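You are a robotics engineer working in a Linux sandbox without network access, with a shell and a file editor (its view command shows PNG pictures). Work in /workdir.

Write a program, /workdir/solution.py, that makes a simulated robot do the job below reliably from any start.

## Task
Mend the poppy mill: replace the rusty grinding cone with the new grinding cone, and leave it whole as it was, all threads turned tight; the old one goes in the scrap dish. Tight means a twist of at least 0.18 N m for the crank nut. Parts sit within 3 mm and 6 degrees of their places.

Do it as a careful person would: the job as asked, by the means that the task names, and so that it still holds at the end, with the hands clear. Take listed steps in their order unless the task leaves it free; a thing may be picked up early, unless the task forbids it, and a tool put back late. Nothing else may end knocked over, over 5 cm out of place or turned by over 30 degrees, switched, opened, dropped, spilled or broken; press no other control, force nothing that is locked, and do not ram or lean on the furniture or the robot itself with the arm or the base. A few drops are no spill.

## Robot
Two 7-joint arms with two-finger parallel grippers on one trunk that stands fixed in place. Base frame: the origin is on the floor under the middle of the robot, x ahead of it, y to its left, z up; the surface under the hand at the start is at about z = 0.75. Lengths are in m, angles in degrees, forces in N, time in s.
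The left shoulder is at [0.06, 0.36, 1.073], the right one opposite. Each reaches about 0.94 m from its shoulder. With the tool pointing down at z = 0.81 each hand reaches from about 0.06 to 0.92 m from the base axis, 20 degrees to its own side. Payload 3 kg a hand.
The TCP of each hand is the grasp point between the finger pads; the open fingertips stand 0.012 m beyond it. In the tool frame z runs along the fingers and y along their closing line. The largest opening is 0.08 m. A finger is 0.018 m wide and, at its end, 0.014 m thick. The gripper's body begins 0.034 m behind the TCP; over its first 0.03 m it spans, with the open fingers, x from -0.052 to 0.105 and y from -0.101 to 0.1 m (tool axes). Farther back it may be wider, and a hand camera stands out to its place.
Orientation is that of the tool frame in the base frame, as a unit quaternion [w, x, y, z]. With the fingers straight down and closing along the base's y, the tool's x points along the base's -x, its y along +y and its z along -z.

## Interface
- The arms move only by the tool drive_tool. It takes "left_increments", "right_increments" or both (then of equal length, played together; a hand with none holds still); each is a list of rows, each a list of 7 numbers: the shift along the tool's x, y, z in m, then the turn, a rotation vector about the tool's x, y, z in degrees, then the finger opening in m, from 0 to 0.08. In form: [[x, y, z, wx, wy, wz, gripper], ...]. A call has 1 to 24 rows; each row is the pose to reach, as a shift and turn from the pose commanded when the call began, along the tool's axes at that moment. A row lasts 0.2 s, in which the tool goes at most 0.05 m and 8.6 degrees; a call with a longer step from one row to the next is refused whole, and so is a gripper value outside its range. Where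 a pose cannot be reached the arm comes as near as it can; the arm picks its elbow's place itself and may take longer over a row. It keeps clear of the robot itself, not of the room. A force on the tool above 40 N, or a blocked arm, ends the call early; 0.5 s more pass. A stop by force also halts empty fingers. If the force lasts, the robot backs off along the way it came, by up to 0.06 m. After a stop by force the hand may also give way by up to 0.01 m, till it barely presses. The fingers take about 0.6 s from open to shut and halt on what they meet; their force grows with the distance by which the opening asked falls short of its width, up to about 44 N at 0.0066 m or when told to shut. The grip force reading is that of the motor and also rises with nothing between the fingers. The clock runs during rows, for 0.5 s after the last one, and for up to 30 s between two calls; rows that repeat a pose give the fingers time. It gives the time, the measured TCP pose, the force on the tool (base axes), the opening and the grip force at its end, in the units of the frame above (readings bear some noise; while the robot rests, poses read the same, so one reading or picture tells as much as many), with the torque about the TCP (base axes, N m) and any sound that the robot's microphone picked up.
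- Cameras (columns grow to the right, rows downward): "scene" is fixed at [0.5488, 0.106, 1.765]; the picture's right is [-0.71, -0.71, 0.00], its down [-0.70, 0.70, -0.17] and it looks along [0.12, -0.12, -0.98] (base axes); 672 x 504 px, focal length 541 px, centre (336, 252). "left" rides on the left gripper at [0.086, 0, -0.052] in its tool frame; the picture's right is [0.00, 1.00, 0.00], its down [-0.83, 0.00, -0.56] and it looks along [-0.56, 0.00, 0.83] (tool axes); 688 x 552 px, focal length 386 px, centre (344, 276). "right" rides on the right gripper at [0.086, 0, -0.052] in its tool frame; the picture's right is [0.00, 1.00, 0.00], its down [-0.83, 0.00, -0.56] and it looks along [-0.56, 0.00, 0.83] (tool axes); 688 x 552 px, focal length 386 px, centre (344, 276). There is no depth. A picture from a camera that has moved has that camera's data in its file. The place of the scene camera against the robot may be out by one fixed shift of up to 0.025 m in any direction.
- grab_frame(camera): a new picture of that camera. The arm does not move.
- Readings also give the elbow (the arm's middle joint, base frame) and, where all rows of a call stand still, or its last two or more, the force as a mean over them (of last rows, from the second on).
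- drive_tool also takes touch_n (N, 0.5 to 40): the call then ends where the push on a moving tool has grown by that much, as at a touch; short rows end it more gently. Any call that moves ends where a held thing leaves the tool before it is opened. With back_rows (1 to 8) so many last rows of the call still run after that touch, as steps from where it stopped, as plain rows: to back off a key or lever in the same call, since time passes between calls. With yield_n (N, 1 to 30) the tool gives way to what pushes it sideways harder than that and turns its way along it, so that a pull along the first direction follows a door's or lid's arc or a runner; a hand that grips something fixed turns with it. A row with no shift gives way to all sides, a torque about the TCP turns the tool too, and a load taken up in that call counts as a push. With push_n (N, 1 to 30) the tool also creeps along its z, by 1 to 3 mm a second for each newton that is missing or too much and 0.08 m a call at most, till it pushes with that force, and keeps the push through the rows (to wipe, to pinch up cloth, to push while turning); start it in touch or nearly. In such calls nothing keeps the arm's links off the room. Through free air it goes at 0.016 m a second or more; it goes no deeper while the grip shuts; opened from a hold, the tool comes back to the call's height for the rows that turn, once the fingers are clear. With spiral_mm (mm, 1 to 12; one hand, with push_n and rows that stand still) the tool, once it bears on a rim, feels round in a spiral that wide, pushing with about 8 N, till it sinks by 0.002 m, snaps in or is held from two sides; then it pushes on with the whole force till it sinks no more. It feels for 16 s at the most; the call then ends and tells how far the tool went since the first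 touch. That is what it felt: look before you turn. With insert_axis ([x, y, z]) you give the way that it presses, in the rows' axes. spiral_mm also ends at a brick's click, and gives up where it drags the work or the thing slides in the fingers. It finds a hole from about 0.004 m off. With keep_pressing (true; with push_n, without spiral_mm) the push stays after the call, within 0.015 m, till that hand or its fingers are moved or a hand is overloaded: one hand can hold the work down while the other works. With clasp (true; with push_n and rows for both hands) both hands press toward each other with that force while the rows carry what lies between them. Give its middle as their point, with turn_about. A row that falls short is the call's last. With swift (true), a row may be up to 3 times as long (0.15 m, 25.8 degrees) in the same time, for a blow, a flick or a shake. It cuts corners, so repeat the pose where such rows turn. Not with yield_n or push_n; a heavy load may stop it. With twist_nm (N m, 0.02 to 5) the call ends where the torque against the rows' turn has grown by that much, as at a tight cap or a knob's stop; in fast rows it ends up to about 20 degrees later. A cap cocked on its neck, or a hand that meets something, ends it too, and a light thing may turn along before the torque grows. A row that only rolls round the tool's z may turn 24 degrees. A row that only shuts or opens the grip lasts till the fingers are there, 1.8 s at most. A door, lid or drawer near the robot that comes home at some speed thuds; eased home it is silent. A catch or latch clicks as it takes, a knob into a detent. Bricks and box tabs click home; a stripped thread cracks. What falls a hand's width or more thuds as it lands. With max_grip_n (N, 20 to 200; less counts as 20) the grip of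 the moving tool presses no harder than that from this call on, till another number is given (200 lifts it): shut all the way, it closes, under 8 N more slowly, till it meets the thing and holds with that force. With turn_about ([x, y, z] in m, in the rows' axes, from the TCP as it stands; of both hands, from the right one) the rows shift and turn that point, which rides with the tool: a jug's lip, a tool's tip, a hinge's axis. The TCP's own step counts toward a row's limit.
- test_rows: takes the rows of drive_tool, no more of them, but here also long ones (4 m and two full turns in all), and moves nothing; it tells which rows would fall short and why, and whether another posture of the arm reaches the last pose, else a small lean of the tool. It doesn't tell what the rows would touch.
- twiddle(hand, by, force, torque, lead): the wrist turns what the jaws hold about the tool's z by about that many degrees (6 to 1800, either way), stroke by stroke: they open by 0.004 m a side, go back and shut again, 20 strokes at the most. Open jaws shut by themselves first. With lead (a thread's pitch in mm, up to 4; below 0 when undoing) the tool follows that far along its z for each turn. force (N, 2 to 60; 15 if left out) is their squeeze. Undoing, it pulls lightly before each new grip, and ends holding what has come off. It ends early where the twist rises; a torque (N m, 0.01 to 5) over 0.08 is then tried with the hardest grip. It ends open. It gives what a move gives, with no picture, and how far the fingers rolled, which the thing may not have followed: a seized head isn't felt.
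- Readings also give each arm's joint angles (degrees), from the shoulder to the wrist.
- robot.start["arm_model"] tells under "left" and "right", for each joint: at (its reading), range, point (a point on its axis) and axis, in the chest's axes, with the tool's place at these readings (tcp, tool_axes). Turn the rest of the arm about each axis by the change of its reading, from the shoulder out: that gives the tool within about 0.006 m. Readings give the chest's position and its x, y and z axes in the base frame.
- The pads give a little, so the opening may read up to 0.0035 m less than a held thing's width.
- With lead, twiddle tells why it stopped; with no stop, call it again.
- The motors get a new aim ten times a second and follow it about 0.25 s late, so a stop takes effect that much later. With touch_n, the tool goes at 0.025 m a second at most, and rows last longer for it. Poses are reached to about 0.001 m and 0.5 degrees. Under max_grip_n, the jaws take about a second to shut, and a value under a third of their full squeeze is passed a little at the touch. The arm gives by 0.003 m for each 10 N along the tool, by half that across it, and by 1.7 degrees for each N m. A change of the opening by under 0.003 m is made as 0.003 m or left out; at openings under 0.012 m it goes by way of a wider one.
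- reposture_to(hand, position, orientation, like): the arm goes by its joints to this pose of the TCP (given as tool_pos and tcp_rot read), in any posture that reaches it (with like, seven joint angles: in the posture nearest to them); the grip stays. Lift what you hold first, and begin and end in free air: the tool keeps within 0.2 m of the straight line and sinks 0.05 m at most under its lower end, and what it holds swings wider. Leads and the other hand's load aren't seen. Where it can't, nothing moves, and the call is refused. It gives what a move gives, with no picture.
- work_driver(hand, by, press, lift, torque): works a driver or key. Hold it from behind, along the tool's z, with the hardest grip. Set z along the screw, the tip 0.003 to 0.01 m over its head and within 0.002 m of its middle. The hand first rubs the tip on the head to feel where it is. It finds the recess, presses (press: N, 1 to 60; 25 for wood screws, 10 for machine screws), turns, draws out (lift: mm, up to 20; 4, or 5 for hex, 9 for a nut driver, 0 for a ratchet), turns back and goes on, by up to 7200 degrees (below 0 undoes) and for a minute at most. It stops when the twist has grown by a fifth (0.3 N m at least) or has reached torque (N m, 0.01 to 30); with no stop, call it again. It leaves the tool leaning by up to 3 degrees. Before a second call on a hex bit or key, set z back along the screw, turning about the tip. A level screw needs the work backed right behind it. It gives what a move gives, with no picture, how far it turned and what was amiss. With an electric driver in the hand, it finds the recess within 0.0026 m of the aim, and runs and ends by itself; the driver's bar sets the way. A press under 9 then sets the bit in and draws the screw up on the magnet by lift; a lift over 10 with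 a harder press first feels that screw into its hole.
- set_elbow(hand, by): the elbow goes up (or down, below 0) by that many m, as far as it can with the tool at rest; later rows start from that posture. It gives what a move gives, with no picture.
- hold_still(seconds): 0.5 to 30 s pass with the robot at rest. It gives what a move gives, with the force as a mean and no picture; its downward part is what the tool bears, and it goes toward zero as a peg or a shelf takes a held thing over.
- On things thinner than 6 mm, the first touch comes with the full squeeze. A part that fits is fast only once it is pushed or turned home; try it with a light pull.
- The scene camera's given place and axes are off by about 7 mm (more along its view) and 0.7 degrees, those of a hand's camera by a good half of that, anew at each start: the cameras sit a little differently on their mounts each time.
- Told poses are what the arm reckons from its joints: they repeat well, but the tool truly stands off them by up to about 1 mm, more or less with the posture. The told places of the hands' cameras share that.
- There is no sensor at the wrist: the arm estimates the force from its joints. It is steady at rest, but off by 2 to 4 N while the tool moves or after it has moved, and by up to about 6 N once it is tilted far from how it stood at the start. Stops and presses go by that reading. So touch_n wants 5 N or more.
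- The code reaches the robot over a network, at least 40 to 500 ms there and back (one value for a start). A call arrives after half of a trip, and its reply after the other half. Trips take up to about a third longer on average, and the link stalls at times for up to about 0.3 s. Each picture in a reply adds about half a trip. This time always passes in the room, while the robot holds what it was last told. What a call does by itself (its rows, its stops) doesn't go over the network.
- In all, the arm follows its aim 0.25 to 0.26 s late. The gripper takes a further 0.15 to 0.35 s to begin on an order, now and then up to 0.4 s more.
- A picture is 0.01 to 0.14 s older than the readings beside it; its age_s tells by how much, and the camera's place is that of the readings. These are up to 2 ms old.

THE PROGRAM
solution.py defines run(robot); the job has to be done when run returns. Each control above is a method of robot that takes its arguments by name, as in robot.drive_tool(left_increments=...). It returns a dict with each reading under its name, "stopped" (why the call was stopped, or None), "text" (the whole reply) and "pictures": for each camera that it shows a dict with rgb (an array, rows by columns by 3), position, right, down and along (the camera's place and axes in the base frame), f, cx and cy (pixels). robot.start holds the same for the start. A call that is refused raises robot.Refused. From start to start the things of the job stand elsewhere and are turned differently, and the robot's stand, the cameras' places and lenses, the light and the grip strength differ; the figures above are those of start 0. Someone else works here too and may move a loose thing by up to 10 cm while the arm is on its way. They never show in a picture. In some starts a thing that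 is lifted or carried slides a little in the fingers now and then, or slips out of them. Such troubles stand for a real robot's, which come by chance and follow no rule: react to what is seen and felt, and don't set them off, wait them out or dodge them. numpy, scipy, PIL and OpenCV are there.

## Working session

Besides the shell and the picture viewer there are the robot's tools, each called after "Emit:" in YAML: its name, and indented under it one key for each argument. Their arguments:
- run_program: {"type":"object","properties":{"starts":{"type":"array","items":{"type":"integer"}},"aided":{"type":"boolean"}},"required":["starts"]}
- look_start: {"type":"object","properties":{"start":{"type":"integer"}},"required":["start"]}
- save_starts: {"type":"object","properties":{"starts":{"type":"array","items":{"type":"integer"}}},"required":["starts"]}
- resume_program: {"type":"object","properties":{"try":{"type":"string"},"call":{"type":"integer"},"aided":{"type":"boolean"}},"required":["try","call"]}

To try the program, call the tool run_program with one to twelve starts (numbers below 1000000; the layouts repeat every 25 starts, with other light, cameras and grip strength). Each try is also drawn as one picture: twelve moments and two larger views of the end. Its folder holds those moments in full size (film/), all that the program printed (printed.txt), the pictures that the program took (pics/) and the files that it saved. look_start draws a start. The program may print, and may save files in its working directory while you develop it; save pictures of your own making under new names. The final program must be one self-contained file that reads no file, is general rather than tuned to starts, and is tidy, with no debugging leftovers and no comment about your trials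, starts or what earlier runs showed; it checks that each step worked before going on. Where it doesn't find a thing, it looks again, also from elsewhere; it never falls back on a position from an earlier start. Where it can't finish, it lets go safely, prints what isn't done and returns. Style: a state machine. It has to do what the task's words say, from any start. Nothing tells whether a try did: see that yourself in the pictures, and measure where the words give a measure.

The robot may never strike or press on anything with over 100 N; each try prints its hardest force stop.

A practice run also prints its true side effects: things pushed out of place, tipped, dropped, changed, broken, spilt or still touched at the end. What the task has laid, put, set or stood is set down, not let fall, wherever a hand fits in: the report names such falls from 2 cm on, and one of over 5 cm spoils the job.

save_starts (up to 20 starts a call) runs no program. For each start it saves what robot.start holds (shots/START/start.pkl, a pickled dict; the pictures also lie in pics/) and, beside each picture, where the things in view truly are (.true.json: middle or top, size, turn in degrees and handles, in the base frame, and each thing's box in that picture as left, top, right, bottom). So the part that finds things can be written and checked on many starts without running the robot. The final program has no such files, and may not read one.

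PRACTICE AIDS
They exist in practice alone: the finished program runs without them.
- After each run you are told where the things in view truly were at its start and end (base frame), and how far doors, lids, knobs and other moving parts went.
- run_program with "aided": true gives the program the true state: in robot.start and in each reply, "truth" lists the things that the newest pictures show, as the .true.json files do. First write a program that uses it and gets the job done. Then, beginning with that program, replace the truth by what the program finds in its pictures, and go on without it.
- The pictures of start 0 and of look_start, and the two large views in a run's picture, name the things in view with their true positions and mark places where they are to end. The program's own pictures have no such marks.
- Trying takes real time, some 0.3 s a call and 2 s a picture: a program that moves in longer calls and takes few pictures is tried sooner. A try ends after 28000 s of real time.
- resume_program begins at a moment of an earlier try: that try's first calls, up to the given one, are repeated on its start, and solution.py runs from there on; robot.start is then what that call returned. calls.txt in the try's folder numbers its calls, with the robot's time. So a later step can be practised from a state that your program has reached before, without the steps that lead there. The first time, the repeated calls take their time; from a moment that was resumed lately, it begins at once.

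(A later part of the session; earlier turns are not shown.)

View /workdir/dev/m1.png

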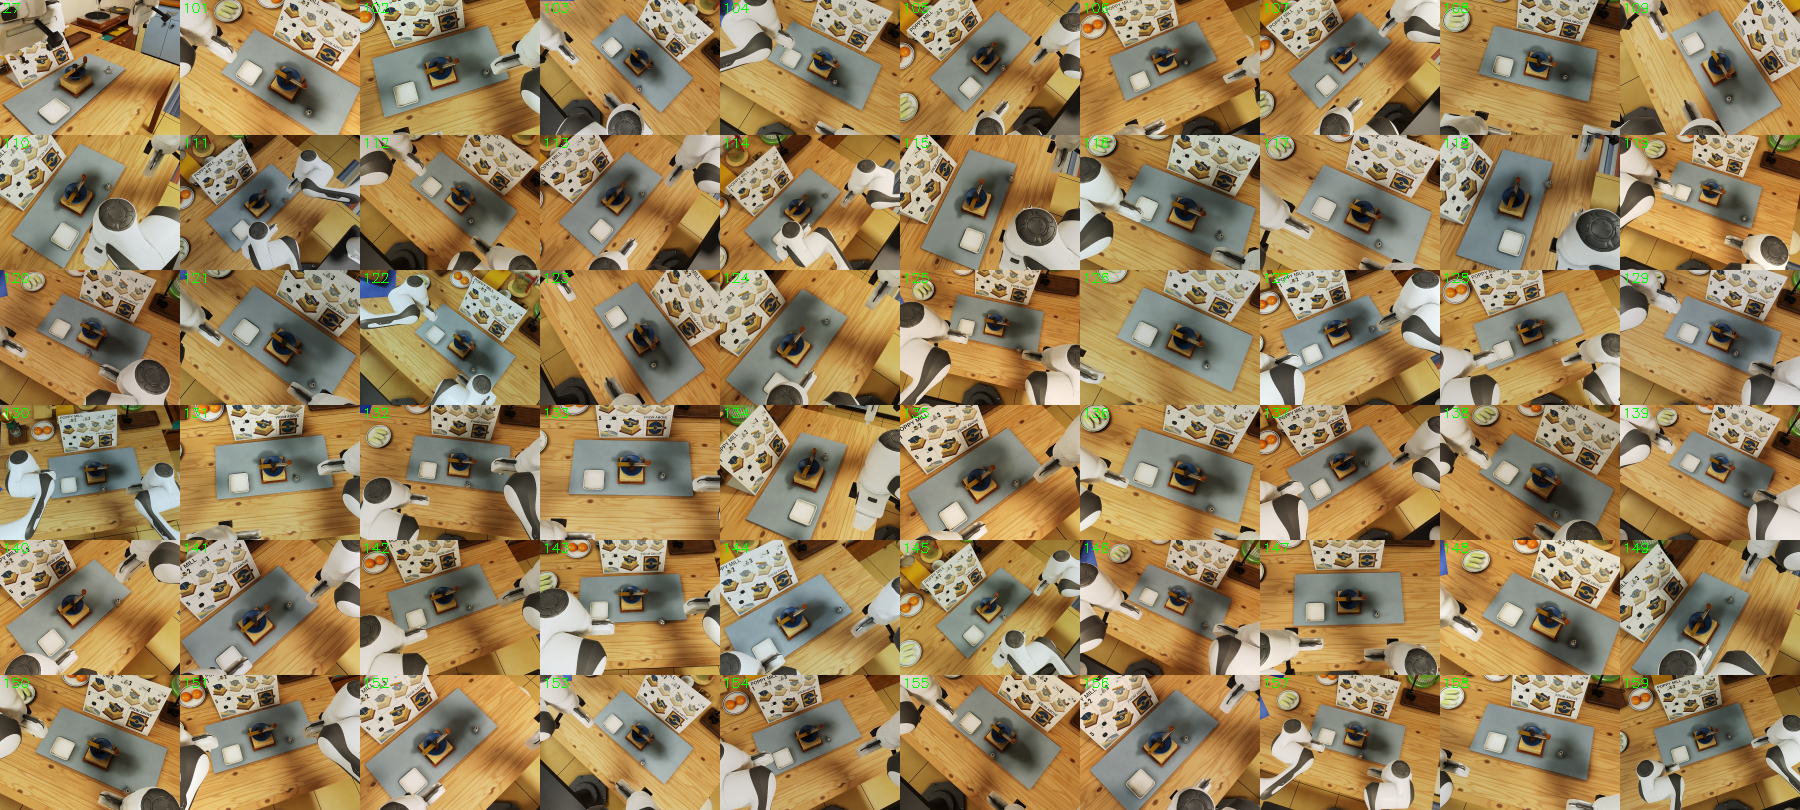

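```bash
cd /workdir; ls dev dev/src; wc -l dev/src/*; cat dev/src/00_head* dev/src/10_geom* dev/src/20_shape* dev/src/30_view*
```

```text
dev:
a.py
ba.py
ba1.pkl
ba2.pkl
ba2.py
ba3.pkl
ba3.py
ba4.pkl
ba4.py
ba5.pkl
ba5.py
ba6.pkl
ba6.py
build.sh
c.png
cal.py
drops.py
ds.py
e1.py
e10.py
e11.py
e12.py
e13.py
e2.py
e3.py
e4.py
e5.py
e6.py
e7.py
e8.py
e9.py
elib.py
hook.py
lg.sh
lib0.py
lk.py
m1.png
m2.png
mock.py
mont.py
old
ov.py
prod.py
scan.py
src
t1.py
t10.py
t11.py
t12.py
t13.py
t14.py
t15.py
t2.py
t3.py
t4.py
t5.py
t6.py
t7.py
t8.py
t9.py

dev/src:
00_head.py
10_geom.py
20_shape.py
30_view.py
40_find.py
50_arm.py
60_plan.py
65_recognise.py
68_search.py
70_job.py
   16 dev/src/00_head.py
  102 dev/src/10_geom.py
  186 dev/src/20_shape.py
  205 dev/src/30_view.py
  100 dev/src/40_find.py
  189 dev/src/50_arm.py
  325 dev/src/60_plan.py
   63 dev/src/65_recognise.py
  145 dev/src/68_search.py
  572 dev/src/70_job.py
 1903 total
"""Mends the poppy mill: a new grinding cone goes in, the rusty one goes to the scrap dish.

Things are found by fitting edge models of them to the pictures. A state machine takes the parts off and puts
them back one by one; it looks before each grasp and each fit, and checks each step before the next.
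"""

import collections
import copy
import itertools

import cv2
import numpy as np
from scipy.spatial.transform import Rotation

MM = 0.001
UP = np.array([0.0, 0.0, 1.0])


# ---------------------------------------------------------------- geometry

def vec(*values):
    return np.array(values, float)


def unit(v):
    return v / max(np.linalg.norm(v), 1e-12)


def span(a, b):
    """Distance between two places, seen from above."""
    return float(np.hypot(a[0] - b[0], a[1] - b[1]))


def wrap(degrees, period=360.0):
    return (degrees + period / 2) % period - period / 2


def turn(rotvec):
    """Rotation matrix of a rotation vector in degrees."""
    return cv2.Rodrigues(np.radians(np.asarray(rotvec, float)))[0]


def turn_of(matrix):
    return Rotation.from_matrix(matrix).as_rotvec(degrees=True)


def about_z(degrees):
    return turn([0, 0, degrees])


def angle_between(a, b):
    return float(np.degrees(np.arctan2(np.linalg.norm(np.cross(a, b)), a @ b)))


def swing(a, b):
    """The shortest rotation that takes the direction a to b."""
    axis = np.cross(a, b)
    if np.linalg.norm(axis) < 1e-9:
        axis = np.cross(a, [0.36, 0.8, 0.48])
    return turn(unit(axis) * angle_between(a, b))


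def grid(*axes):
    return np.stack(np.meshgrid(*axes, indexing="ij"), axis=-1).reshape(-1, len(axes)).astype(float)


def ticks(half, step):
    n = int(round(half / step))
    return np.arange(-n, n + 1) * step


class Pose:
    def __init__(self, p=(0, 0, 0), R=None):
        self.p = np.array(p, float)
        self.R = np.eye(3) if R is None else np.array(R, float)

    def __matmul__(self, other):
        return Pose(self.p + self.R @ other.p, self.R @ other.R)

    def __call__(self, points):
        return np.asarray(points, float) @ self.R.T + self.p

    def inverse(self):
        return Pose(-self.R.T @ self.p, self.R.T)

    def shifted(self, by):
        return Pose(self.p + by, self.R)

    def raised(self, by):
        return self.shifted(UP * by)

    def at_height(self, z):
        return self.raised(z - self.p[2])

    def turned(self, degrees):
        """Turned about the vertical through its origin."""
        return Pose(self.p, about_z(degrees) @ self.R)

    def nudged(self, step):
        """Shifted (m) and turned (degrees) along and about its own axes."""
        return self @ Pose(step[:3], turn(step[3:6]))

    @property
    def axis(self):
        return self.R[:, 2]

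    @property
    def yaw(self):
        x = swing(self.axis, UP) @ self.R[:, 0]
        return float(np.degrees(np.arctan2(x[1], x[0])))

    @property
    def tilt(self):
        return angle_between(self.axis, UP)


def alike(a, b, distance, degrees):
    return np.linalg.norm(a.p - b.p) < distance and (a.R * b.R).sum() > 1 + 2 * np.cos(np.radians(degrees))


# ---------------------------------------------------------------- shapes (built in mm, kept in m)

class Shape:
    """A rigid thing: the edges that pictures show of it, and the convex solids that it fills."""

    def __init__(self):
        self.points, self.tangents, self.weights = np.zeros((0, 3)), np.zeros((0, 3)), np.zeros(0)
        self.normals, self.offsets, self.firsts = np.zeros((0, 3)), np.zeros(0), []
        self.rounds = []

    def edges(self, points, tangents, weight):
        self.points = np.vstack([self.points, points * MM])
        self.tangents = np.vstack([self.tangents, np.broadcast_to(tangents, points.shape)])
        self.weights = np.append(self.weights, np.full(len(points), float(weight)))
        return self

    def circle(self, r, z, n, at=(0, 0), arc=(0, 360), weight=1):
        a = np.radians(arc[0] + (np.arange(n) + 0.5) * (arc[1] - arc[0]) / n)
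        points = np.c_[at[0] + r * np.cos(a), at[1] + r * np.sin(a), np.full(n, z)]
        return self.edges(points, np.c_[-np.sin(a), np.cos(a), np.zeros(n)], weight)

    def line(self, a, b, n, weight=1):
        a, b = vec(*a), vec(*b)
        return self.edges(a + np.outer((np.arange(n) + 0.5) / n, b - a), unit(b - a), weight)

    def rectangle(self, half_x, half_y, z, n, corner, weight=1):
        for s in (-1, 1):
            self.line((corner - half_x, s * half_y, z), (half_x - corner, s * half_y, z), n, weight)
            self.line((s * half_x, corner - half_y, z), (s * half_x, half_y - corner, z), n, weight)
        return self

    def solid(self, normals, offsets):
        lengths = np.linalg.norm(normals, axis=1)
        self.firsts.append(len(self.offsets))
        self.normals = np.vstack([self.normals, normals / lengths[:, None]])
        self.offsets = np.append(self.offsets, offsets / lengths * MM)
        return self

    def box(self, a, b):
        return self.solid(np.vstack([np.eye(3), -np.eye(3)]), np.r_[np.maximum(a, b), -np.minimum(a, b)])

    def round(self, r0, z0, r1, z1, n=0, at=(0, 0), weight=1):
        """A solid of revolution, with n edge points on each side of its outline."""
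        slope = (r1 - r0) / (z1 - z0)
        a = np.radians(np.arange(0, 360, 22.5))
        sides = np.c_[np.cos(a), np.sin(a), np.full(len(a), -slope)]
        if n:
            self.rounds.append((r0 * MM, z0 * MM, r1 * MM, z1 * MM, n, vec(*at) * MM, weight))
        return self.solid(np.vstack([sides, UP, -UP]), np.r_[0.98 * r0 - slope * z0 + sides[:, :2] @ at, z1, -z0])

    def wall(self, r0, z0, r1, z1, thickness):
        """A round wall, hollow within; the radii are those of its inner face."""
        slope = (r1 - r0) / (z1 - z0)
        for a in np.arange(0, 360, 22.5):
            faces = [vec(-1, 0, slope), vec(1, 0, -slope), vec(-0.2, 1, 0), vec(-0.2, -1, 0), UP, -UP]
            inner = r0 - slope * z0
            self.solid(np.array(faces) @ about_z(a).T, vec(-inner, inner + thickness, 0, 0, z1, -z0))
        return self

    def distance(self, points):
        """Distance of each point from the solids, on the safe side; below zero within them."""
        return np.maximum.reduceat(points @ self.normals.T - self.offsets, self.firsts, axis=1).min(axis=1)

    def last_hit(self, starts, ends):
        """How far along each line (0 to 1) it last leaves a solid; 0 where it meets none."""
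        room = self.offsets - 0.3 * MM - starts @ self.normals.T
        rate = (ends - starts) @ self.normals.T
        t = room / np.where(np.abs(rate) < 1e-12, 1e-12, rate)
        enter = np.maximum.reduceat(np.where(rate < -1e-12, t, 0), self.firsts, axis=1)
        leave = np.minimum.reduceat(np.where(rate >= -1e-12, t, 1), self.firsts, axis=1)
        return np.where(np.maximum(enter, 0) < leave, np.minimum(leave, 1), 0).max(axis=1)

    def hides(self, points, eye):
        return self.last_hit(points, eye) > 0 if self.firsts else np.zeros(len(points), bool)

    def outline(self, eye):
        """Points, tangents and weights of the edges that an eye sees; all in the shape's own frame."""
        points, tangents, weights = [self.points], [self.tangents], [self.weights]
        for r0, z0, r1, z1, n, at, weight in self.rounds:
            away = eye[:2] - at
            cosine = (r0 + (r1 - r0) / (z1 - z0) * (eye[2] - z0)) / max(np.linalg.norm(away), 1e-9)
            for s in (-1, 1) if abs(cosine) < 0.9 else ():
                a = np.arctan2(away[1], away[0]) + s * np.arccos(cosine)
                out = vec(np.cos(a), np.sin(a))
                low, high = np.r_[at + r0 * out, z0], np.r_[at + r1 * out, z1]
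                points.append(low + np.outer((np.arange(n) + 0.5) / n, high - low))
                tangents.append(np.tile(unit(high - low), (n, 1)))
                weights.append(np.full(n, float(weight)))
        points = np.vstack(points)
        seen = ~self.hides(points, eye)
        return points[seen], np.vstack(tangents)[seen], np.concatenate(weights)[seen]


def pad_edges(gap):
    """The dark finger pads in the tool's frame, as the hand's camera sees them."""
    shape = Shape()
    for s in (-1, 1):
        y = s * (gap / 2 / MM + vec(1.5, 2, 6.5, 7.88, 8.98))
        shape.line((9.89, y[1], 8.65), (9.89, y[3], 8.65), 8).line((9.89, y[4], -4), (9.89, y[4], 8), 10)
        shape.line((7, y[3], -6.22), (-6, y[3], -6.22), 10).line((-7.4, y[0], -6.22), (-7.4, y[2], -6.22), 8)
        shape.line((9.89, y[1], -6.22), (9.89, y[2], -6.22), 4, 0.5)
    return shape


def finger_boxes(gap):
    """Opposite corners (mm) of the boxes that the fingers fill in the tool's frame."""
    half = gap / 2 / MM
    return [(vec(-8.5, s * (half + inner), low), vec(10.5, s * (half + outer), high)) for s in (-1, 1)
            for inner, outer, low, high in ((0, 14.5, -7, 9.5), (8, 26, -20, -6), (14, 32, -34, -20))]


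def fingers_shape(gap):
    """The room that the fingers take up, with points all over them."""
    shape, half = Shape(), gap / 2 / MM
    for s in (-1, 1):
        for inner, outer, low, high in ((0, 14, -7, 12), (8, 24, -20, -7), (14, 30, -34, -20)):
            a, b = vec(-9, s * (half + inner), low), vec(9, s * (half + outer), high)
            shape.box(a, b).edges(grid(np.linspace(a[0], b[0], 3), np.linspace(a[1], b[1], 3), [high]), UP, 0)
    return shape


def palm_shape():
    """The gripper's body with its camera, and the wrist behind it."""
    bevels = [(-0.82, 0, 0.57), (0.62, 0, 0.79), (0, 0.64, 0.77), (0, -0.64, 0.77)]
    shape = Shape().solid(np.vstack([np.eye(3), -np.eye(3), bevels]), vec(105, 101, -34, 52, 101, 150, 18, 21, 34, 34))
    for z, low, high, half in ((-34, -46, 78, 93), (-43, -52, 89, 101), (-56, -52, 105, 101), (-90, -52, 105, 101)):
        shape.edges(grid(np.linspace(low, high, 7), np.linspace(-half, half, 9), [z]), UP, 0)
    return shape.round(65, -290, 65, -120).circle(65, -120, 12).circle(65, -205, 12).circle(65, -290, 12)


def mill_shape():
    """The mill without its loose parts: origin under the spindle, x toward the crank's side of the bridge."""
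    shape = Shape().circle(57.93, 104.93, 56).circle(54.85, 104.93, 56).circle(57.98, 99.3, 56)
    shape.rectangle(74.85, 74.85, 7.4, 8, 8, 0.5).rectangle(61.85, 61.85, 58, 8, 8, 0.5)
    shape.box((-74, -74, 0), (74, 74, 7.4)).box((-61.5, -61.5, 0), (61.5, 61.5, 58)).round(26, 58, 26, 76)
    shape.wall(23.8, 76, 55.2, 101, 3).wall(55.2, 99.6, 55.2, 105, 1.5).round(4, 60, 4, 140)
    for s in (-1, 1):
        shape.box((s * 58, -8, 98), (s * 76, 8, 105)).round(3, 105, 2, 114, at=(s * 67, 0))
        shape.line((s * 76, -8, 105), (s * 76, 8, 105), 3, 0).circle(1.7, 114, 2, (s * 67, 0), weight=0)
    return shape.circle(2.7, 140, 8, weight=0)


def dish_shape():
    shape = Shape().rectangle(54.6, 54.6, 17, 10, 16).rectangle(51.8, 51.8, 17.6, 10, 16, 0.5)
    for k, at in enumerate(((39, 39), (-39, 39), (-39, -39), (39, -39))):
        shape.circle(15.6, 17, 4, at, (90 * k, 90 * k + 90))
    for s in (-1, 1):
        shape.box((s * 52, -50, 0), (s * 54, 50, 17)).box((-50, s * 52, 0), (50, s * 54, 17))
    return shape.box((-50, -50, 0), (50, 50, 4))


def cone_shape():
    shape = Shape().circle(8.35, 44, 28).circle(9, 43.2, 20).circle(4.5, 43.6, 20).circle(12, 22, 20).circle(21, 0.2, 36)
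    return shape.round(8.97, 22, 8.97, 43.2, 8).round(9, 43.2, 8.4, 43.85).round(21, 0.2, 12, 22, 4, weight=0.5)


def bridge_shape():
    shape = Shape().circle(4.45, 9, 16).circle(4.45, 0, 16).box((-67, -11, 0), (67, 11, 9))
    for s in (-1, 1):
        for z in (0, 9):
            shape.line((-66, s * 11.05, z), (66, s * 11.05, z), 16, 0.6)
            shape.circle(11, z, 10, (s * 67, 0), (-90 * s, 180 - 90 * s)).circle(3.45, z, 12, (s * 67, 0))
        shape.round(11, 0, 11, 9, at=(s * 67, 0))
    return shape


def crank_shape():
    shape = Shape().circle(10.35, 14, 32).circle(11, 13.2, 24).circle(4.5, 13.6, 16).circle(11, 0.5, 24)
    shape.round(11, 0.5, 11, 13.2, 4).round(11, 13.2, 10.4, 13.85).box((10, -6.5, 0.3), (89, 6.5, 4))
    for s in (-1, 1):
        shape.line((13, s * 7, 3.8), (70, s * 7, 3.8), 14).line((13, s * 5.75, 5), (70, s * 5.75, 5), 7)
    shape.circle(11.8, 13, 8, (82, 0), weight=0).circle(11.8, 35, 8, (82, 0), weight=0).circle(7, 0.3, 4, (82, 0), weight=0)
    shape.circle(7.7, 42, 16, (82, 0)).round(11.8, 13, 11.8, 35, 7, (82, 0))
    return shape.round(11.8, 35, 7.8, 42, 2, (82, 0)).round(7.5, 6, 11.8, 13, 2, (82, 0))


def nut_shape():
    shape = Shape().circle(13.72, 16, 36).circle(4.25, 16, 16).circle(13.8, 6, 36).circle(4.25, 0, 16)
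    return shape.round(13.75, 6, 13.75, 16, 4).round(7.2, 0, 7.2, 6, 2).circle(7.2, 0, 20)


PALM, MILL, DISH = palm_shape(), mill_shape(), dish_shape()
CONE, BRIDGE, CRANK, NUT = cone_shape(), bridge_shape(), crank_shape(), nut_shape()
BOARD = Shape().rectangle(340, 165, -1, 16, 10).box((-340, -165, -12), (340, 165, -1))


# ---------------------------------------------------------------- pictures

def sample(image, uv):
    """Bilinear look-up at pixel places of shape (rows, columns, 2); zero outside the picture."""
    uv = uv.astype(np.float32, copy=False)
    if not uv.size:
        return np.zeros(uv.shape[:2] + image.shape[2:], np.float32)
    return np.concatenate([cv2.remap(image, uv[i:i + 30000], None, cv2.INTER_LINEAR) for i in range(0, len(uv), 30000)])


def told_camera(picture):
    u, _, v = np.linalg.svd(np.c_[picture["right"], picture["down"], picture["along"]])
    return Pose(picture["position"], u @ v)


class View:
    """One picture with its camera; that of a hand also knows where the tool and its fingers stood."""

    def __init__(self, picture, camera, tool=None, gap=0.0):
        self.rgb = np.asarray(picture["rgb"], np.float32)
        self.smooth = cv2.GaussianBlur(self.rgb, (0, 0), 0.7)
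        self.white = np.percentile(self.rgb[::4, ::4], 95)
        self.camera, self.tool, self.gap = camera, tool, gap
        self.f = float(picture["f"])
        self.centre = vec(picture["cx"] - 0.5, picture["cy"] - 0.5)
        self.size = vec(self.rgb.shape[1], self.rgb.shape[0])
        self.free = np.ones(self.rgb.shape[:2], np.float32)
        self.bare, self.fields = self, {}

    def masked(self):
        """The same view with the fingers blanked out; it keeps this one as bare."""
        view = copy.copy(self)
        view.bare, view.free, view.fields = self, self.free.copy(), {}
        for a, b in finger_boxes(self.gap):
            corners = self.project(self.tool(grid(*zip(a, b)) * MM))
            cv2.fillConvexPoly(view.free, cv2.convexHull(np.round(corners).astype(np.int32)), 0)
        return view

    def project(self, points, camera=None):
        camera = camera or self.camera
        q = (points - camera.p) @ camera.R
        return self.centre + self.f * q[..., :2] / np.maximum(q[..., 2:], 1e-3)

    def ground(self, uv, z):
        """Where the rays of these pixels meet the level plane at height z."""
        xy = (np.asarray(uv, float) - self.centre) / self.f
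        rays = np.concatenate([xy, np.ones(xy.shape[:-1] + (1,))], axis=-1) @ self.camera.R.T
        return self.camera.p + rays * (z - self.camera.p[2]) / rays[..., 2:]

    def pixel(self, point):
        """The width that a pixel covers at that point."""
        return float(np.linalg.norm(point - self.camera.p)) / self.f

    def sees(self, points, others=()):
        uv = self.project(points)
        seen = ((uv > 3) & (uv < self.size - 4)).all(axis=1) & (sample(self.free, uv[None])[0] > 0.9)
        for shape, pose in others:
            back = pose.inverse()
            seen &= ~shape.hides(back(points), back(self.camera.p))
        return seen

    def edges(self, shape, pose):
        """The shape's outline from here: points in its own frame, their pixels, pixel normals and weights."""
        points, tangents, weights = shape.outline(pose.inverse()(self.camera.p))
        uv = self.project(pose(points))
        along = self.project(pose(points + 0.1 * MM * tangents)) - uv
        along /= np.maximum(np.linalg.norm(along, axis=1, keepdims=True), 1e-9)
        return points, uv, np.c_[-along[:, 1], along[:, 0]], weights

    def field(self, blur):
        """Edge direction at each pixel as cosine and sine of twice its angle, fading where the edge is faint."""
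        if 0 not in self.fields:
            image = np.log(cv2.GaussianBlur(self.rgb, (0, 0), 1.0) + 40)
            gx, gy = (cv2.Sobel(image, -1, *d, scale=0.125) for d in ((1, 0), (0, 1)))
            xx, yy, xy = (gx * gx).mean(axis=2), (gy * gy).mean(axis=2), (gx * gy).mean(axis=2)
            self.fields[0] = np.dstack([xx - yy, 2 * xy]) * (self.free / (xx + yy + 0.012 ** 2))[..., None]
        if blur not in self.fields:
            self.fields[blur] = cv2.GaussianBlur(self.fields[0], (0, 0), blur)
        return self.fields[blur]

    def agreement(self, uv, normals, blur=0):
        """From -1 to 1 for each place: how well the picture shows an edge with that normal there."""
        field = sample(self.field(blur), uv)
        x, y = normals.astype(np.float32).T
        return field[..., 0] * (x * x - y * y) + field[..., 1] * (2 * x * y)

    def edge_offsets(self, uv, normals, reach):
        """Distance along each normal to the likeliest edge within reach, and how clear that edge is."""
        steps = np.arange(-reach - 1, reach + 1.01, 0.5)
        line = uv[:, None] + steps[None, :, None] * normals[:, None]
        side = np.c_[-normals[:, 1], normals[:, 0]][:, None]
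        profile = sum(sample(self.smooth, line + k * side) for k in (-1.2, 0, 1.2)) / 3
        slope = np.linalg.norm(profile[:, 2:] - profile[:, :-2], axis=2)
        contrast = (slope / (profile[:, 1:-1].mean(axis=2) + 40))[:, 1:-1]
        middle = slope[:, 1:-1]
        clear = ((middle >= slope[:, :-2]) & (middle > slope[:, 2:])) * contrast / (contrast + 0.06)
        rows = np.arange(len(uv))
        best = (clear * np.exp(-0.5 * (steps[2:-2] / (0.8 * reach)) ** 2)).argmax(axis=1)
        a, b, c = (slope[rows, best + k] for k in range(3))
        fraction = np.clip(0.5 * (a - c) / np.minimum(a - 2 * b + c, -1e-6), -0.5, 0.5)
        return steps[2:-2][best] + 0.5 * fraction, clear[rows, best] ** 2

    def colour(self, points, others=()):
        """The median colour at those of the points that are in sight, or None."""
        points = points[self.sees(points, others)]
        return np.median(sample(self.smooth, self.project(points)[None])[0], axis=0) if len(points) else None


def sweep(view, shape, pose, shifts, blur=0):
    """How well the shape's edges agree with the picture, for each shift of its pose."""
    points, _, normals, weights = view.edges(shape, pose)
    q = ((pose(points) - view.camera.p) @ view.camera.R).astype(np.float32)
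    moves = (shifts @ view.camera.R).astype(np.float32)
    scale = np.float32(view.f) / np.maximum(q[:, 2] + moves[:, 2:], np.float32(1e-3))
    uv = np.dstack([(q[:, k] + moves[:, k:k + 1]) * scale + np.float32(view.centre[k]) for k in (0, 1)])
    return view.agreement(uv, normals, blur) @ (weights / max(weights.sum(), 1)).astype(np.float32)


def support(views, shape, pose, others=()):
    """From 0 to 1: how much of the shape's outline the pictures show at this pose."""
    found = total = 0.0
    for view in views:
        points, uv, normals, weights = view.edges(shape, pose)
        seen = view.sees(pose(points), others)
        near = uv[None] + vec(-0.8, 0, 0.8)[:, None, None] * normals[None]
        found += np.clip(view.agreement(near, normals).max(axis=0), -0.3, 0.8) / 0.8 @ (weights * seen)
        total += max(weights @ seen, 0.6 * weights.sum())
    return found / max(total, 1e-9)


def adjust(poses, spreads, sightings, reaches):
    """Moves the poses till the pictures' edges fit; spreads tell how far each may be off (m, degrees).

    sightings(poses) lists what is seen as (view, camera, shape, pose, things in the way).
    """
    spreads = np.concatenate(spreads)
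    free = np.flatnonzero(spreads)
    x = np.zeros(len(spreads))

    def moved(x):
        return [pose.nudged((x * spreads)[6 * i:6 * i + 6]) for i, pose in enumerate(poses)]

    for reach in reaches:
        probes = [sightings(moved(x + 0.01 * np.eye(len(x))[k])) for k in free]
        hessian, gradient = np.eye(len(free)), -x[free]
        for i, (view, camera, shape, pose, others) in enumerate(sightings(moved(x))):
            view.camera = camera
            edges = view.edges(shape, pose)
            seen = view.sees(pose(edges[0]), others)
            if not seen.any():
                continue
            points, uv, normals, weights = (a[seen] for a in edges)
            offsets, clear = view.edge_offsets(uv, normals, reach)
            weights = 2 * weights * clear / (1 + (offsets / (0.4 * reach)) ** 2) ** 2
            slopes = np.array([((view.project(probe[i][3](points), probe[i][1]) - uv) * normals).sum(axis=1) / 0.01
                               for probe in probes])
            hessian += (slopes * weights) @ slopes.T
            gradient += (slopes * weights) @ offsets
        x[free] += np.linalg.solve(hessian, gradient)
    return moved(x)


def spread(level, height, tilt, yaw):
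    return vec(level * MM, level * MM, height * MM, tilt, tilt, yaw)


def refine(views, shape, pose, spreads, others=(), reaches=(5, 4, 3, 2, 2), pivot=None):
    """The pose that fits the views best; it moves along and about the axes of the pivot."""
    pivot = pivot or Pose(pose.p)
    rest = pivot.inverse() @ pose
    return adjust([pivot], [spreads], lambda moved: [(v, v.camera, shape, moved[0] @ rest, others) for v in views],
                  reaches)[0] @ rest


def hunt(view, shape, poses, radius, keep, coarse=2.0):
    """The best of the given poses, each shifted over the level within radius: a list of (score, pose)."""
    found = []
    for pose in poses:
        step = coarse * view.pixel(pose.p)
        tiles = int(np.ceil(radius / (45 * step)))
        half = radius / tiles
        shifts = grid(ticks(half, step), ticks(half, step), [0])
        for middle in grid(*2 * [np.linspace(half - radius, radius - half, tiles)], [0]):
            uv = view.project(pose.p + middle)
            if (uv < -130).any() or (uv > view.size + 130).any():
                continue
            scores = sweep(view, shape, pose.shifted(middle), shifts, coarse / 2 if coarse > 1.2 else 0)
            for _ in range(min(keep, 3)):
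                best = scores.argmax()
                found.append((float(scores[best]), pose.shifted(middle + shifts[best])))
                scores[np.abs(shifts - shifts[best]).max(axis=1) < 4.5 * step] = -1
    return distinct(found, shape, keep, 4 * coarse * view.pixel(poses[0].p))


def distinct(found, shape, keep, apart):
    """The best finds that don't repeat each other."""
    kept, probe = [], shape.points[::max(1, len(shape.points) // 16)]
    for score, pose in sorted(found, key=lambda find: -find[0]):
        if all(np.linalg.norm(pose(probe) - other(probe), axis=1).max() > apart for _, other in kept):
            kept.append((score, pose))
            if len(kept) == keep:
                break
    return kept
```

```bash
cd /workdir; cat dev/src/40_find* dev/src/50_arm*
```

```text
# ---------------------------------------------------------------- finding things

def calibrate_eye(view):
    """The true place of a hand's camera in the tool's frame, from where it shows the finger pads."""
    pads, told = pad_edges(view.gap), view.camera
    shifts = grid(ticks(12 * MM, 0.6 * MM), ticks(12 * MM, 0.6 * MM), ticks(16 * MM, 1.6 * MM)) @ told.R.T
    shift = shifts[sweep(view, pads, view.tool, shifts, 1.2).argmax()]
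    camera = adjust([told.shifted(-shift)], [spread(4, 4, 0.1, 0.4)],
                    lambda moved: [(view, moved[0], pads, view.tool, ())], (5, 4, 3, 2))[0]
    view.camera = camera
    return view.tool.inverse() @ camera, support([view], pads, view.tool)


def blobs(view, mask, z, width, least=0.15):
    """Places of the workspace at height z where the mask fills a patch about that wide, the fullest first."""
    size = width / view.pixel(view.ground(view.centre, z))
    full = cv2.GaussianBlur(mask.astype(np.float32), (0, 0), size / 3)
    rows, columns = np.nonzero((full >= cv2.dilate(full, np.ones((int(size), int(size))))) & (full > least))
    order = np.argsort(-full[rows, columns])
    return [place for place in view.ground(np.c_[columns, rows][order], z) if in_workspace(place)][:8]


def fit_mill(view, guess, radius):
    """The whole mill near a guess: its pose, with x toward the crank's knob, and how well that fits."""
    rim = Shape().circle(57.9, 104.9, 48).circle(54.9, 104.9, 48, weight=0.5)
    pose = hunt(view, rim, [guess], radius, 1, 1.5)[0][1]
    pose = refine([view], rim, pose, spread(5, 10, 0, 0))
    shifts = grid(*2 * [ticks(2 * view.pixel(pose.p), view.pixel(pose.p))], [0])
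    scores = {yaw: sum(sweep(view, shape, pose.turned(yaw).raised(z * MM), shifts, 1.0).max()
                       for shape, z in ((MILL, 0), (BRIDGE, 105), (CRANK, 114))) for yaw in range(0, 360, 3)}
    pose = pose.turned(max(scores, key=scores.get))
    pose = adjust([pose], [spread(5, 10, 0, 3)], lambda moved: whole_mill(view, view.camera, moved[0]), (4, 3, 2))[0]
    return pose, np.mean([support([view], *seen[2:]) for seen in whole_mill(view, view.camera, pose)])


def whole_mill(view, camera, mill):
    stack = [(MILL, mill), (BRIDGE, mill.raised(105 * MM)), (CRANK, mill.raised(114 * MM)), (NUT, mill.raised(128 * MM))]
    return [(view, camera, shape, pose, stack[i + 1:]) for i, (shape, pose) in enumerate(stack)]


def find_mill(view, z):
    red, green, blue = view.smooth.transpose(2, 0, 1)
    places = blobs(view, (blue > 1.5 * red + 4) & (blue > 1.15 * green), z + 0.095, 0.11)
    fits = [fit_mill(view, Pose(place).at_height(z), 0.035) for place in places]
    return max(fits, key=lambda fit: fit[1], default=(None, 0.0))


def measure_mill(views, eye, mill):
    """The hand's camera and the mill, fitted together to views from several sides."""
    def sightings(poses):
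        seen = [(view.bare, view.tool @ poses[0], pad_edges(view.gap), view.tool, ()) for view in views]
        return seen + [sight for view in views for sight in whole_mill(view, view.tool @ poses[0], poses[1])[:2]]

    shifts = grid(ticks(7 * MM, 0.7 * MM), ticks(7 * MM, 0.7 * MM), ticks(4 * MM, MM))
    scores = sum(sweep(view, *sight[2:4], shifts, 1.0) for view in views for sight in whole_mill(view, view.camera, mill))
    mill = mill.shifted(shifts[scores.argmax()])
    return adjust([eye, mill], [spread(1.5, 1.5, 0.1, 0.3), spread(3, 3, 0, 2)], sightings, (4, 3, 3, 2, 2))


def follow_mill(view, mill, others):
    """The mill near where it stood, behind those other things: its pose and how well that fits."""
    shifts = grid(ticks(7 * MM, 0.5 * MM), ticks(7 * MM, 0.5 * MM), [0])
    pushed = mill.shifted(shifts[sweep(view, MILL, mill, shifts, 1.0).argmax()])
    poses = [refine([view], MILL, pose, spread(1, 0.2, 0, 0.5), others, (3, 3, 2)) for pose in (mill, pushed)]
    fits = [(pose, support([view], MILL, pose, others)) for pose in poses]
    return fits[1] if fits[1][1] > fits[0][1] + 0.08 else fits[0]


def calibrate_scene(view, seen, mill):
    """The true place of the scene camera, which shows the mill as if it stood at seen."""
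    camera = mill @ seen.inverse() @ view.camera
    return adjust([camera], [spread(4, 4, 0.2, 0.5)], lambda moved: whole_mill(view, moved[0], mill), (3, 2, 2))[0]


def find_board(view, mill):
    pose = hunt(view, BOARD, [mill.turned(yaw) for yaw in ticks(3, 1)], 0.08, 1, 1.5)[0][1]
    return refine([view], BOARD, pose, spread(4, 0, 0, 1), reaches=(4, 3, 2))


def find_dish(view, z):
    pale = view.smooth.min(axis=2)
    white = (pale > 0.7 * view.smooth.max(axis=2)) & (pale > 0.8 * np.percentile(pale, 98))
    fits = [fit_dish(view, Pose(place).at_height(z), 0.03) for place in blobs(view, white, z + 0.01, 0.1)]
    return max(fits, key=lambda fit: fit[1], default=(None, 0.0))


def fit_dish(view, guess, radius, others=()):
    fits = []
    for _, pose in hunt(view, DISH, [guess.turned(yaw) for yaw in range(-45, 45, 6)], radius, 3, 3.0):
        pose = refine([view], DISH, pose, spread(6, 4, 0, 4), others, (7, 5, 4, 3, 2))
        floor = view.colour(pose(grid(ticks(0.036, 0.012), ticks(0.036, 0.012), [0.004])), others)
        if floor is not None and floor.min() > max(0.55 * floor.max(), 90):
            fits.append((pose, support([view], DISH, pose, others)))
    return max(fits, key=lambda fit: fit[1], default=(None, 0.0))


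def in_workspace(place):
    return 0.3 < place[0] < 1.0 and abs(place[1]) < 0.7


# ---------------------------------------------------------------- the arms

FLIP = Pose(R=np.diag([-1.0, 1.0, -1.0]))
UPPER_ARM, FOREARM, WRIST_OFFSET, HAND_LENGTH = 0.3266, 0.3928, 0.088, 0.207
STRETCH_RANGE, WRIST_RANGE, LEAST_BEND = (0.3, 0.713), (-197, 103), -6
THREAD_PITCH = 1.25 * MM


class Slipped(Exception):
    """The held part is no longer in the fingers."""


class Blocked(Exception):
    """A move met something, or fell short of its aim."""


class Stuck(Exception):
    """The job can't be taken further."""


def pointing_down(place, yaw):
    return Pose(place, about_z(yaw)) @ FLIP


def lean_of(tool):
    return float(np.degrees(np.arccos(np.clip(-tool.axis[2], -1, 1))))


def backed(tool, by):
    return tool.nudged(vec(0, 0, -by, 0, 0, 0))


class Arm:
    """One arm. aim is the pose last commanded, pose the one last measured.

    It may hold a part by one of its handles; hold is then the part's pose in the tool's frame.
    """

    def __init__(self, robot, side):
        self.robot, self.side = robot, side
        model = robot.start["arm_model"][side]
        self.shoulder = vec(*robot.start["chest position"]) + model["point"][0]
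        self.sense = float(np.sign(self.shoulder[1]))
        self.rest = pointing_down(vec(0.40, 0.46 * self.sense, 1.08), 0)
        self.read(robot.start)
        self.aim, self.opening = self.pose, min(self.gap, 0.08)
        self.part = self.handle = self.hold = self.eye = None
        self.beyond = []
        self.mount = self.pose.inverse() @ told_camera(robot.start["pictures"][side])
        self.calibrate(robot.start["pictures"][side])

    def read(self, reply):
        w, x, y, z = reply[self.side + "_tcp_rot"]
        self.pose = Pose(reply[self.side + "_tool_pos"], Rotation.from_quat([x, y, z, w]).as_matrix())
        self.gap, self.joints = reply[self.side + "_finger_gap"], reply[self.side + "_joint angles"]

    def calibrate(self, picture):
        eye, quality = calibrate_eye(View(picture, told_camera(picture), self.pose, self.gap))
        self.eye = eye if quality > 0.7 else None

    def look(self):
        picture = self.robot.grab_frame(camera=self.side)["pictures"][self.side]
        self.pose = told_camera(picture) @ self.mount.inverse()
        if not alike(self.pose, self.aim, 2 * MM, 1.2):
            self.aim = self.pose
        if self.eye is None:
            self.calibrate(picture)
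        return View(picture, self.pose @ (self.eye or self.mount), self.pose, self.gap).masked()

    def bearing(self, place):
        return float(np.degrees(np.arctan2(place[1] - self.shoulder[1], place[0] - self.shoulder[0])))

    def wrist(self, tool):
        """About where the last joint stands for this pose."""
        return wrap(self.sense * ((tool @ FLIP).yaw - self.bearing(tool.p)) + 45) - 45

    def reaches(self, tool):
        joint = tool.p - HAND_LENGTH * tool.axis - self.shoulder
        along = joint @ tool.axis
        across = np.linalg.norm(joint - along * tool.axis) - WRIST_OFFSET
        stretch = np.hypot(across, along)
        if not STRETCH_RANGE[0] < stretch < STRETCH_RANGE[1]:
            return False
        forearm = np.arccos((FOREARM ** 2 + stretch ** 2 - UPPER_ARM ** 2) / (2 * FOREARM * stretch))
        margin = 0.5 * lean_of(tool)
        return np.degrees(np.arctan2(across, along) - forearm) > LEAST_BEND \
            and WRIST_RANGE[0] + margin < self.wrist(tool) < WRIST_RANGE[1] - margin \
            and not any(alike(tool.at_height(pose.p[2]), pose, 0.05, 12) for pose in self.beyond)

    def within_reach(self, tool):
        """The pose, drawn in toward the shoulder if it lies too far out."""
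        toward = unit((self.shoulder - tool.p) * (1, 1, 0))
        drawn = (tool.shifted(toward * by) for by in np.arange(0, 0.4, 2 * MM))
        return next((pose for pose in drawn if self.reaches(pose)), tool)

    def between(self, start, end, shares):
        """Poses on the way, with the yaw going the way round that the wrist can."""
        a, b = start @ FLIP, end @ FLIP
        yaw = self.sense * (self.wrist(end) - self.wrist(start)) + self.bearing(end.p) - self.bearing(start.p)
        leans = [turn_of(swing(UP, pose.axis)) for pose in (a, b)]
        return [Pose(a.p + t * (b.p - a.p), turn(leans[0] + t * (leans[1] - leans[0])) @ about_z(a.yaw + t * yaw)) @ FLIP
                for t in shares], abs(yaw) + np.linalg.norm(leans[1] - leans[0])

    def drive(self, rows, **options):
        """Plays rows of drive_tool; tells whether they were stopped."""
        start, last = self.aim, np.asarray(rows[-1], float)
        reply = self.robot.drive_tool(**{self.side + "_increments": np.asarray(rows, float).tolist()}, **options)
        self.read(reply)
        self.aim, self.opening = start.nudged(last), last[6]
        stopped, short = reply["stopped"] or "", "out of reach" in reply["text"]
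        if "row's line" in stopped and np.linalg.norm(last[3:6]) < 0.01:
            way = unit(self.aim.p - start.p)
            self.aim = start.shifted(way * ((self.pose.p - start.p) @ way))
        elif stopped or short or "push_n" in options:
            short = short and not alike(self.pose, self.aim, 3 * MM, 2)
            if short and lean_of(self.aim) > 10:
                self.beyond.append(self.aim)
            self.aim = self.pose
        if self.part and ("left the tool" in stopped or self.gap < 0.6 * self.handle.width):
            raise Slipped
        if short or stopped and not {"touch_n", "twist_nm", "push_n"} & set(options):
            raise Blocked
        return bool(stopped)

    def follow(self, poses, opening=None, **options):
        """Moves through the poses, one to the row; tells whether it was stopped."""
        opening = self.opening if opening is None else opening
        for i in range(0, len(poses), 21):
            steps = [self.aim.inverse() @ pose for pose in poses[i:i + 21]]
            if self.drive([np.r_[step.p, turn_of(step.R), opening] for step in steps], **options):
                return True
        return False

    def go(self, goal, step=0.04, opening=None, settle=0, **options):
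        """A straight move, step metres to the row; tells whether it was stopped."""
        angle = self.between(self.aim, goal, ())[1]
        n = int(max(np.linalg.norm(goal.p - self.aim.p) / step, angle / 8)) + 1
        return self.follow(self.between(self.aim, goal, np.arange(1, n + 1) / n)[0] + [goal] * settle, opening, **options)

    def unwind(self):
        """Turns the elbow back to its plain place, with the hand staying where it is."""
        x, y, z, w = Rotation.from_matrix(self.aim.R).as_quat().tolist()
        like = [-self.sense * self.bearing(self.aim.p), 0, 0, 120, 0, 60, self.wrist(self.aim)]
        self.read(self.robot.reposture_to(hand=self.side, position=self.aim.p.tolist(), orientation=[w, x, y, z], like=like))

    def rise_to(self, z):
        if z > self.aim.p[2] + MM:
            self.go(self.within_reach(self.aim.at_height(z)))

    def place_exactly(self, goal):
        """A short move that also makes up for what the arm stands off its aim."""
        offset = np.clip(self.aim.p - self.pose.p, -2 * MM, 2 * MM)
        self.go(goal.shifted(offset), 0.015, settle=1)

    def feel(self, shift, force=8, step=4 * MM):
        """Moves slowly till it touches something; tells how much of the way was left."""
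        goal, left = self.aim.shifted(shift), np.linalg.norm(shift)
        while self.go(goal, step, touch_n=force):
            before, left = left, float((goal.p - self.aim.p) @ unit(shift))
            if before - left < 1.5 * MM or left < 4 * MM:
                return left
        return 0.0

    def grip(self, opening):
        self.drive([[0, 0, 0, 0, 0, 0, opening]])

    def take(self, part, handle):
        self.part, self.handle, self.hold = part, handle, self.pose.inverse() @ part.pose
        part.spurned, part.missed = [], []
        part.lose()

    def let_go(self, wider):
        self.part = self.hold = None
        self.grip(self.handle.width + wider)

    def spiral(self):
        """Presses down lightly and feels round till the held part sinks."""
        down = (self.aim.R.T @ -UP).tolist()
        self.drive(2 * [[0, 0, 0, 0, 0, 0, self.opening]], push_n=5, spiral_mm=3, insert_axis=down)

    def twiddle(self, degrees, torque):
        """Turns a nut along its thread, clockwise as seen from above; tells whether the twist rose to that torque."""
        lead = float(np.sign(degrees)) * THREAD_PITCH / MM
        reply = self.robot.twiddle(hand=self.side, by=degrees, force=25, torque=torque, lead=lead)
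        self.read(reply)
        self.aim, self.opening = self.pose, 0.0 if reply[self.side + "_grasp_force"] > 5 else self.gap
        return "rose to the torque" in reply["text"]
```

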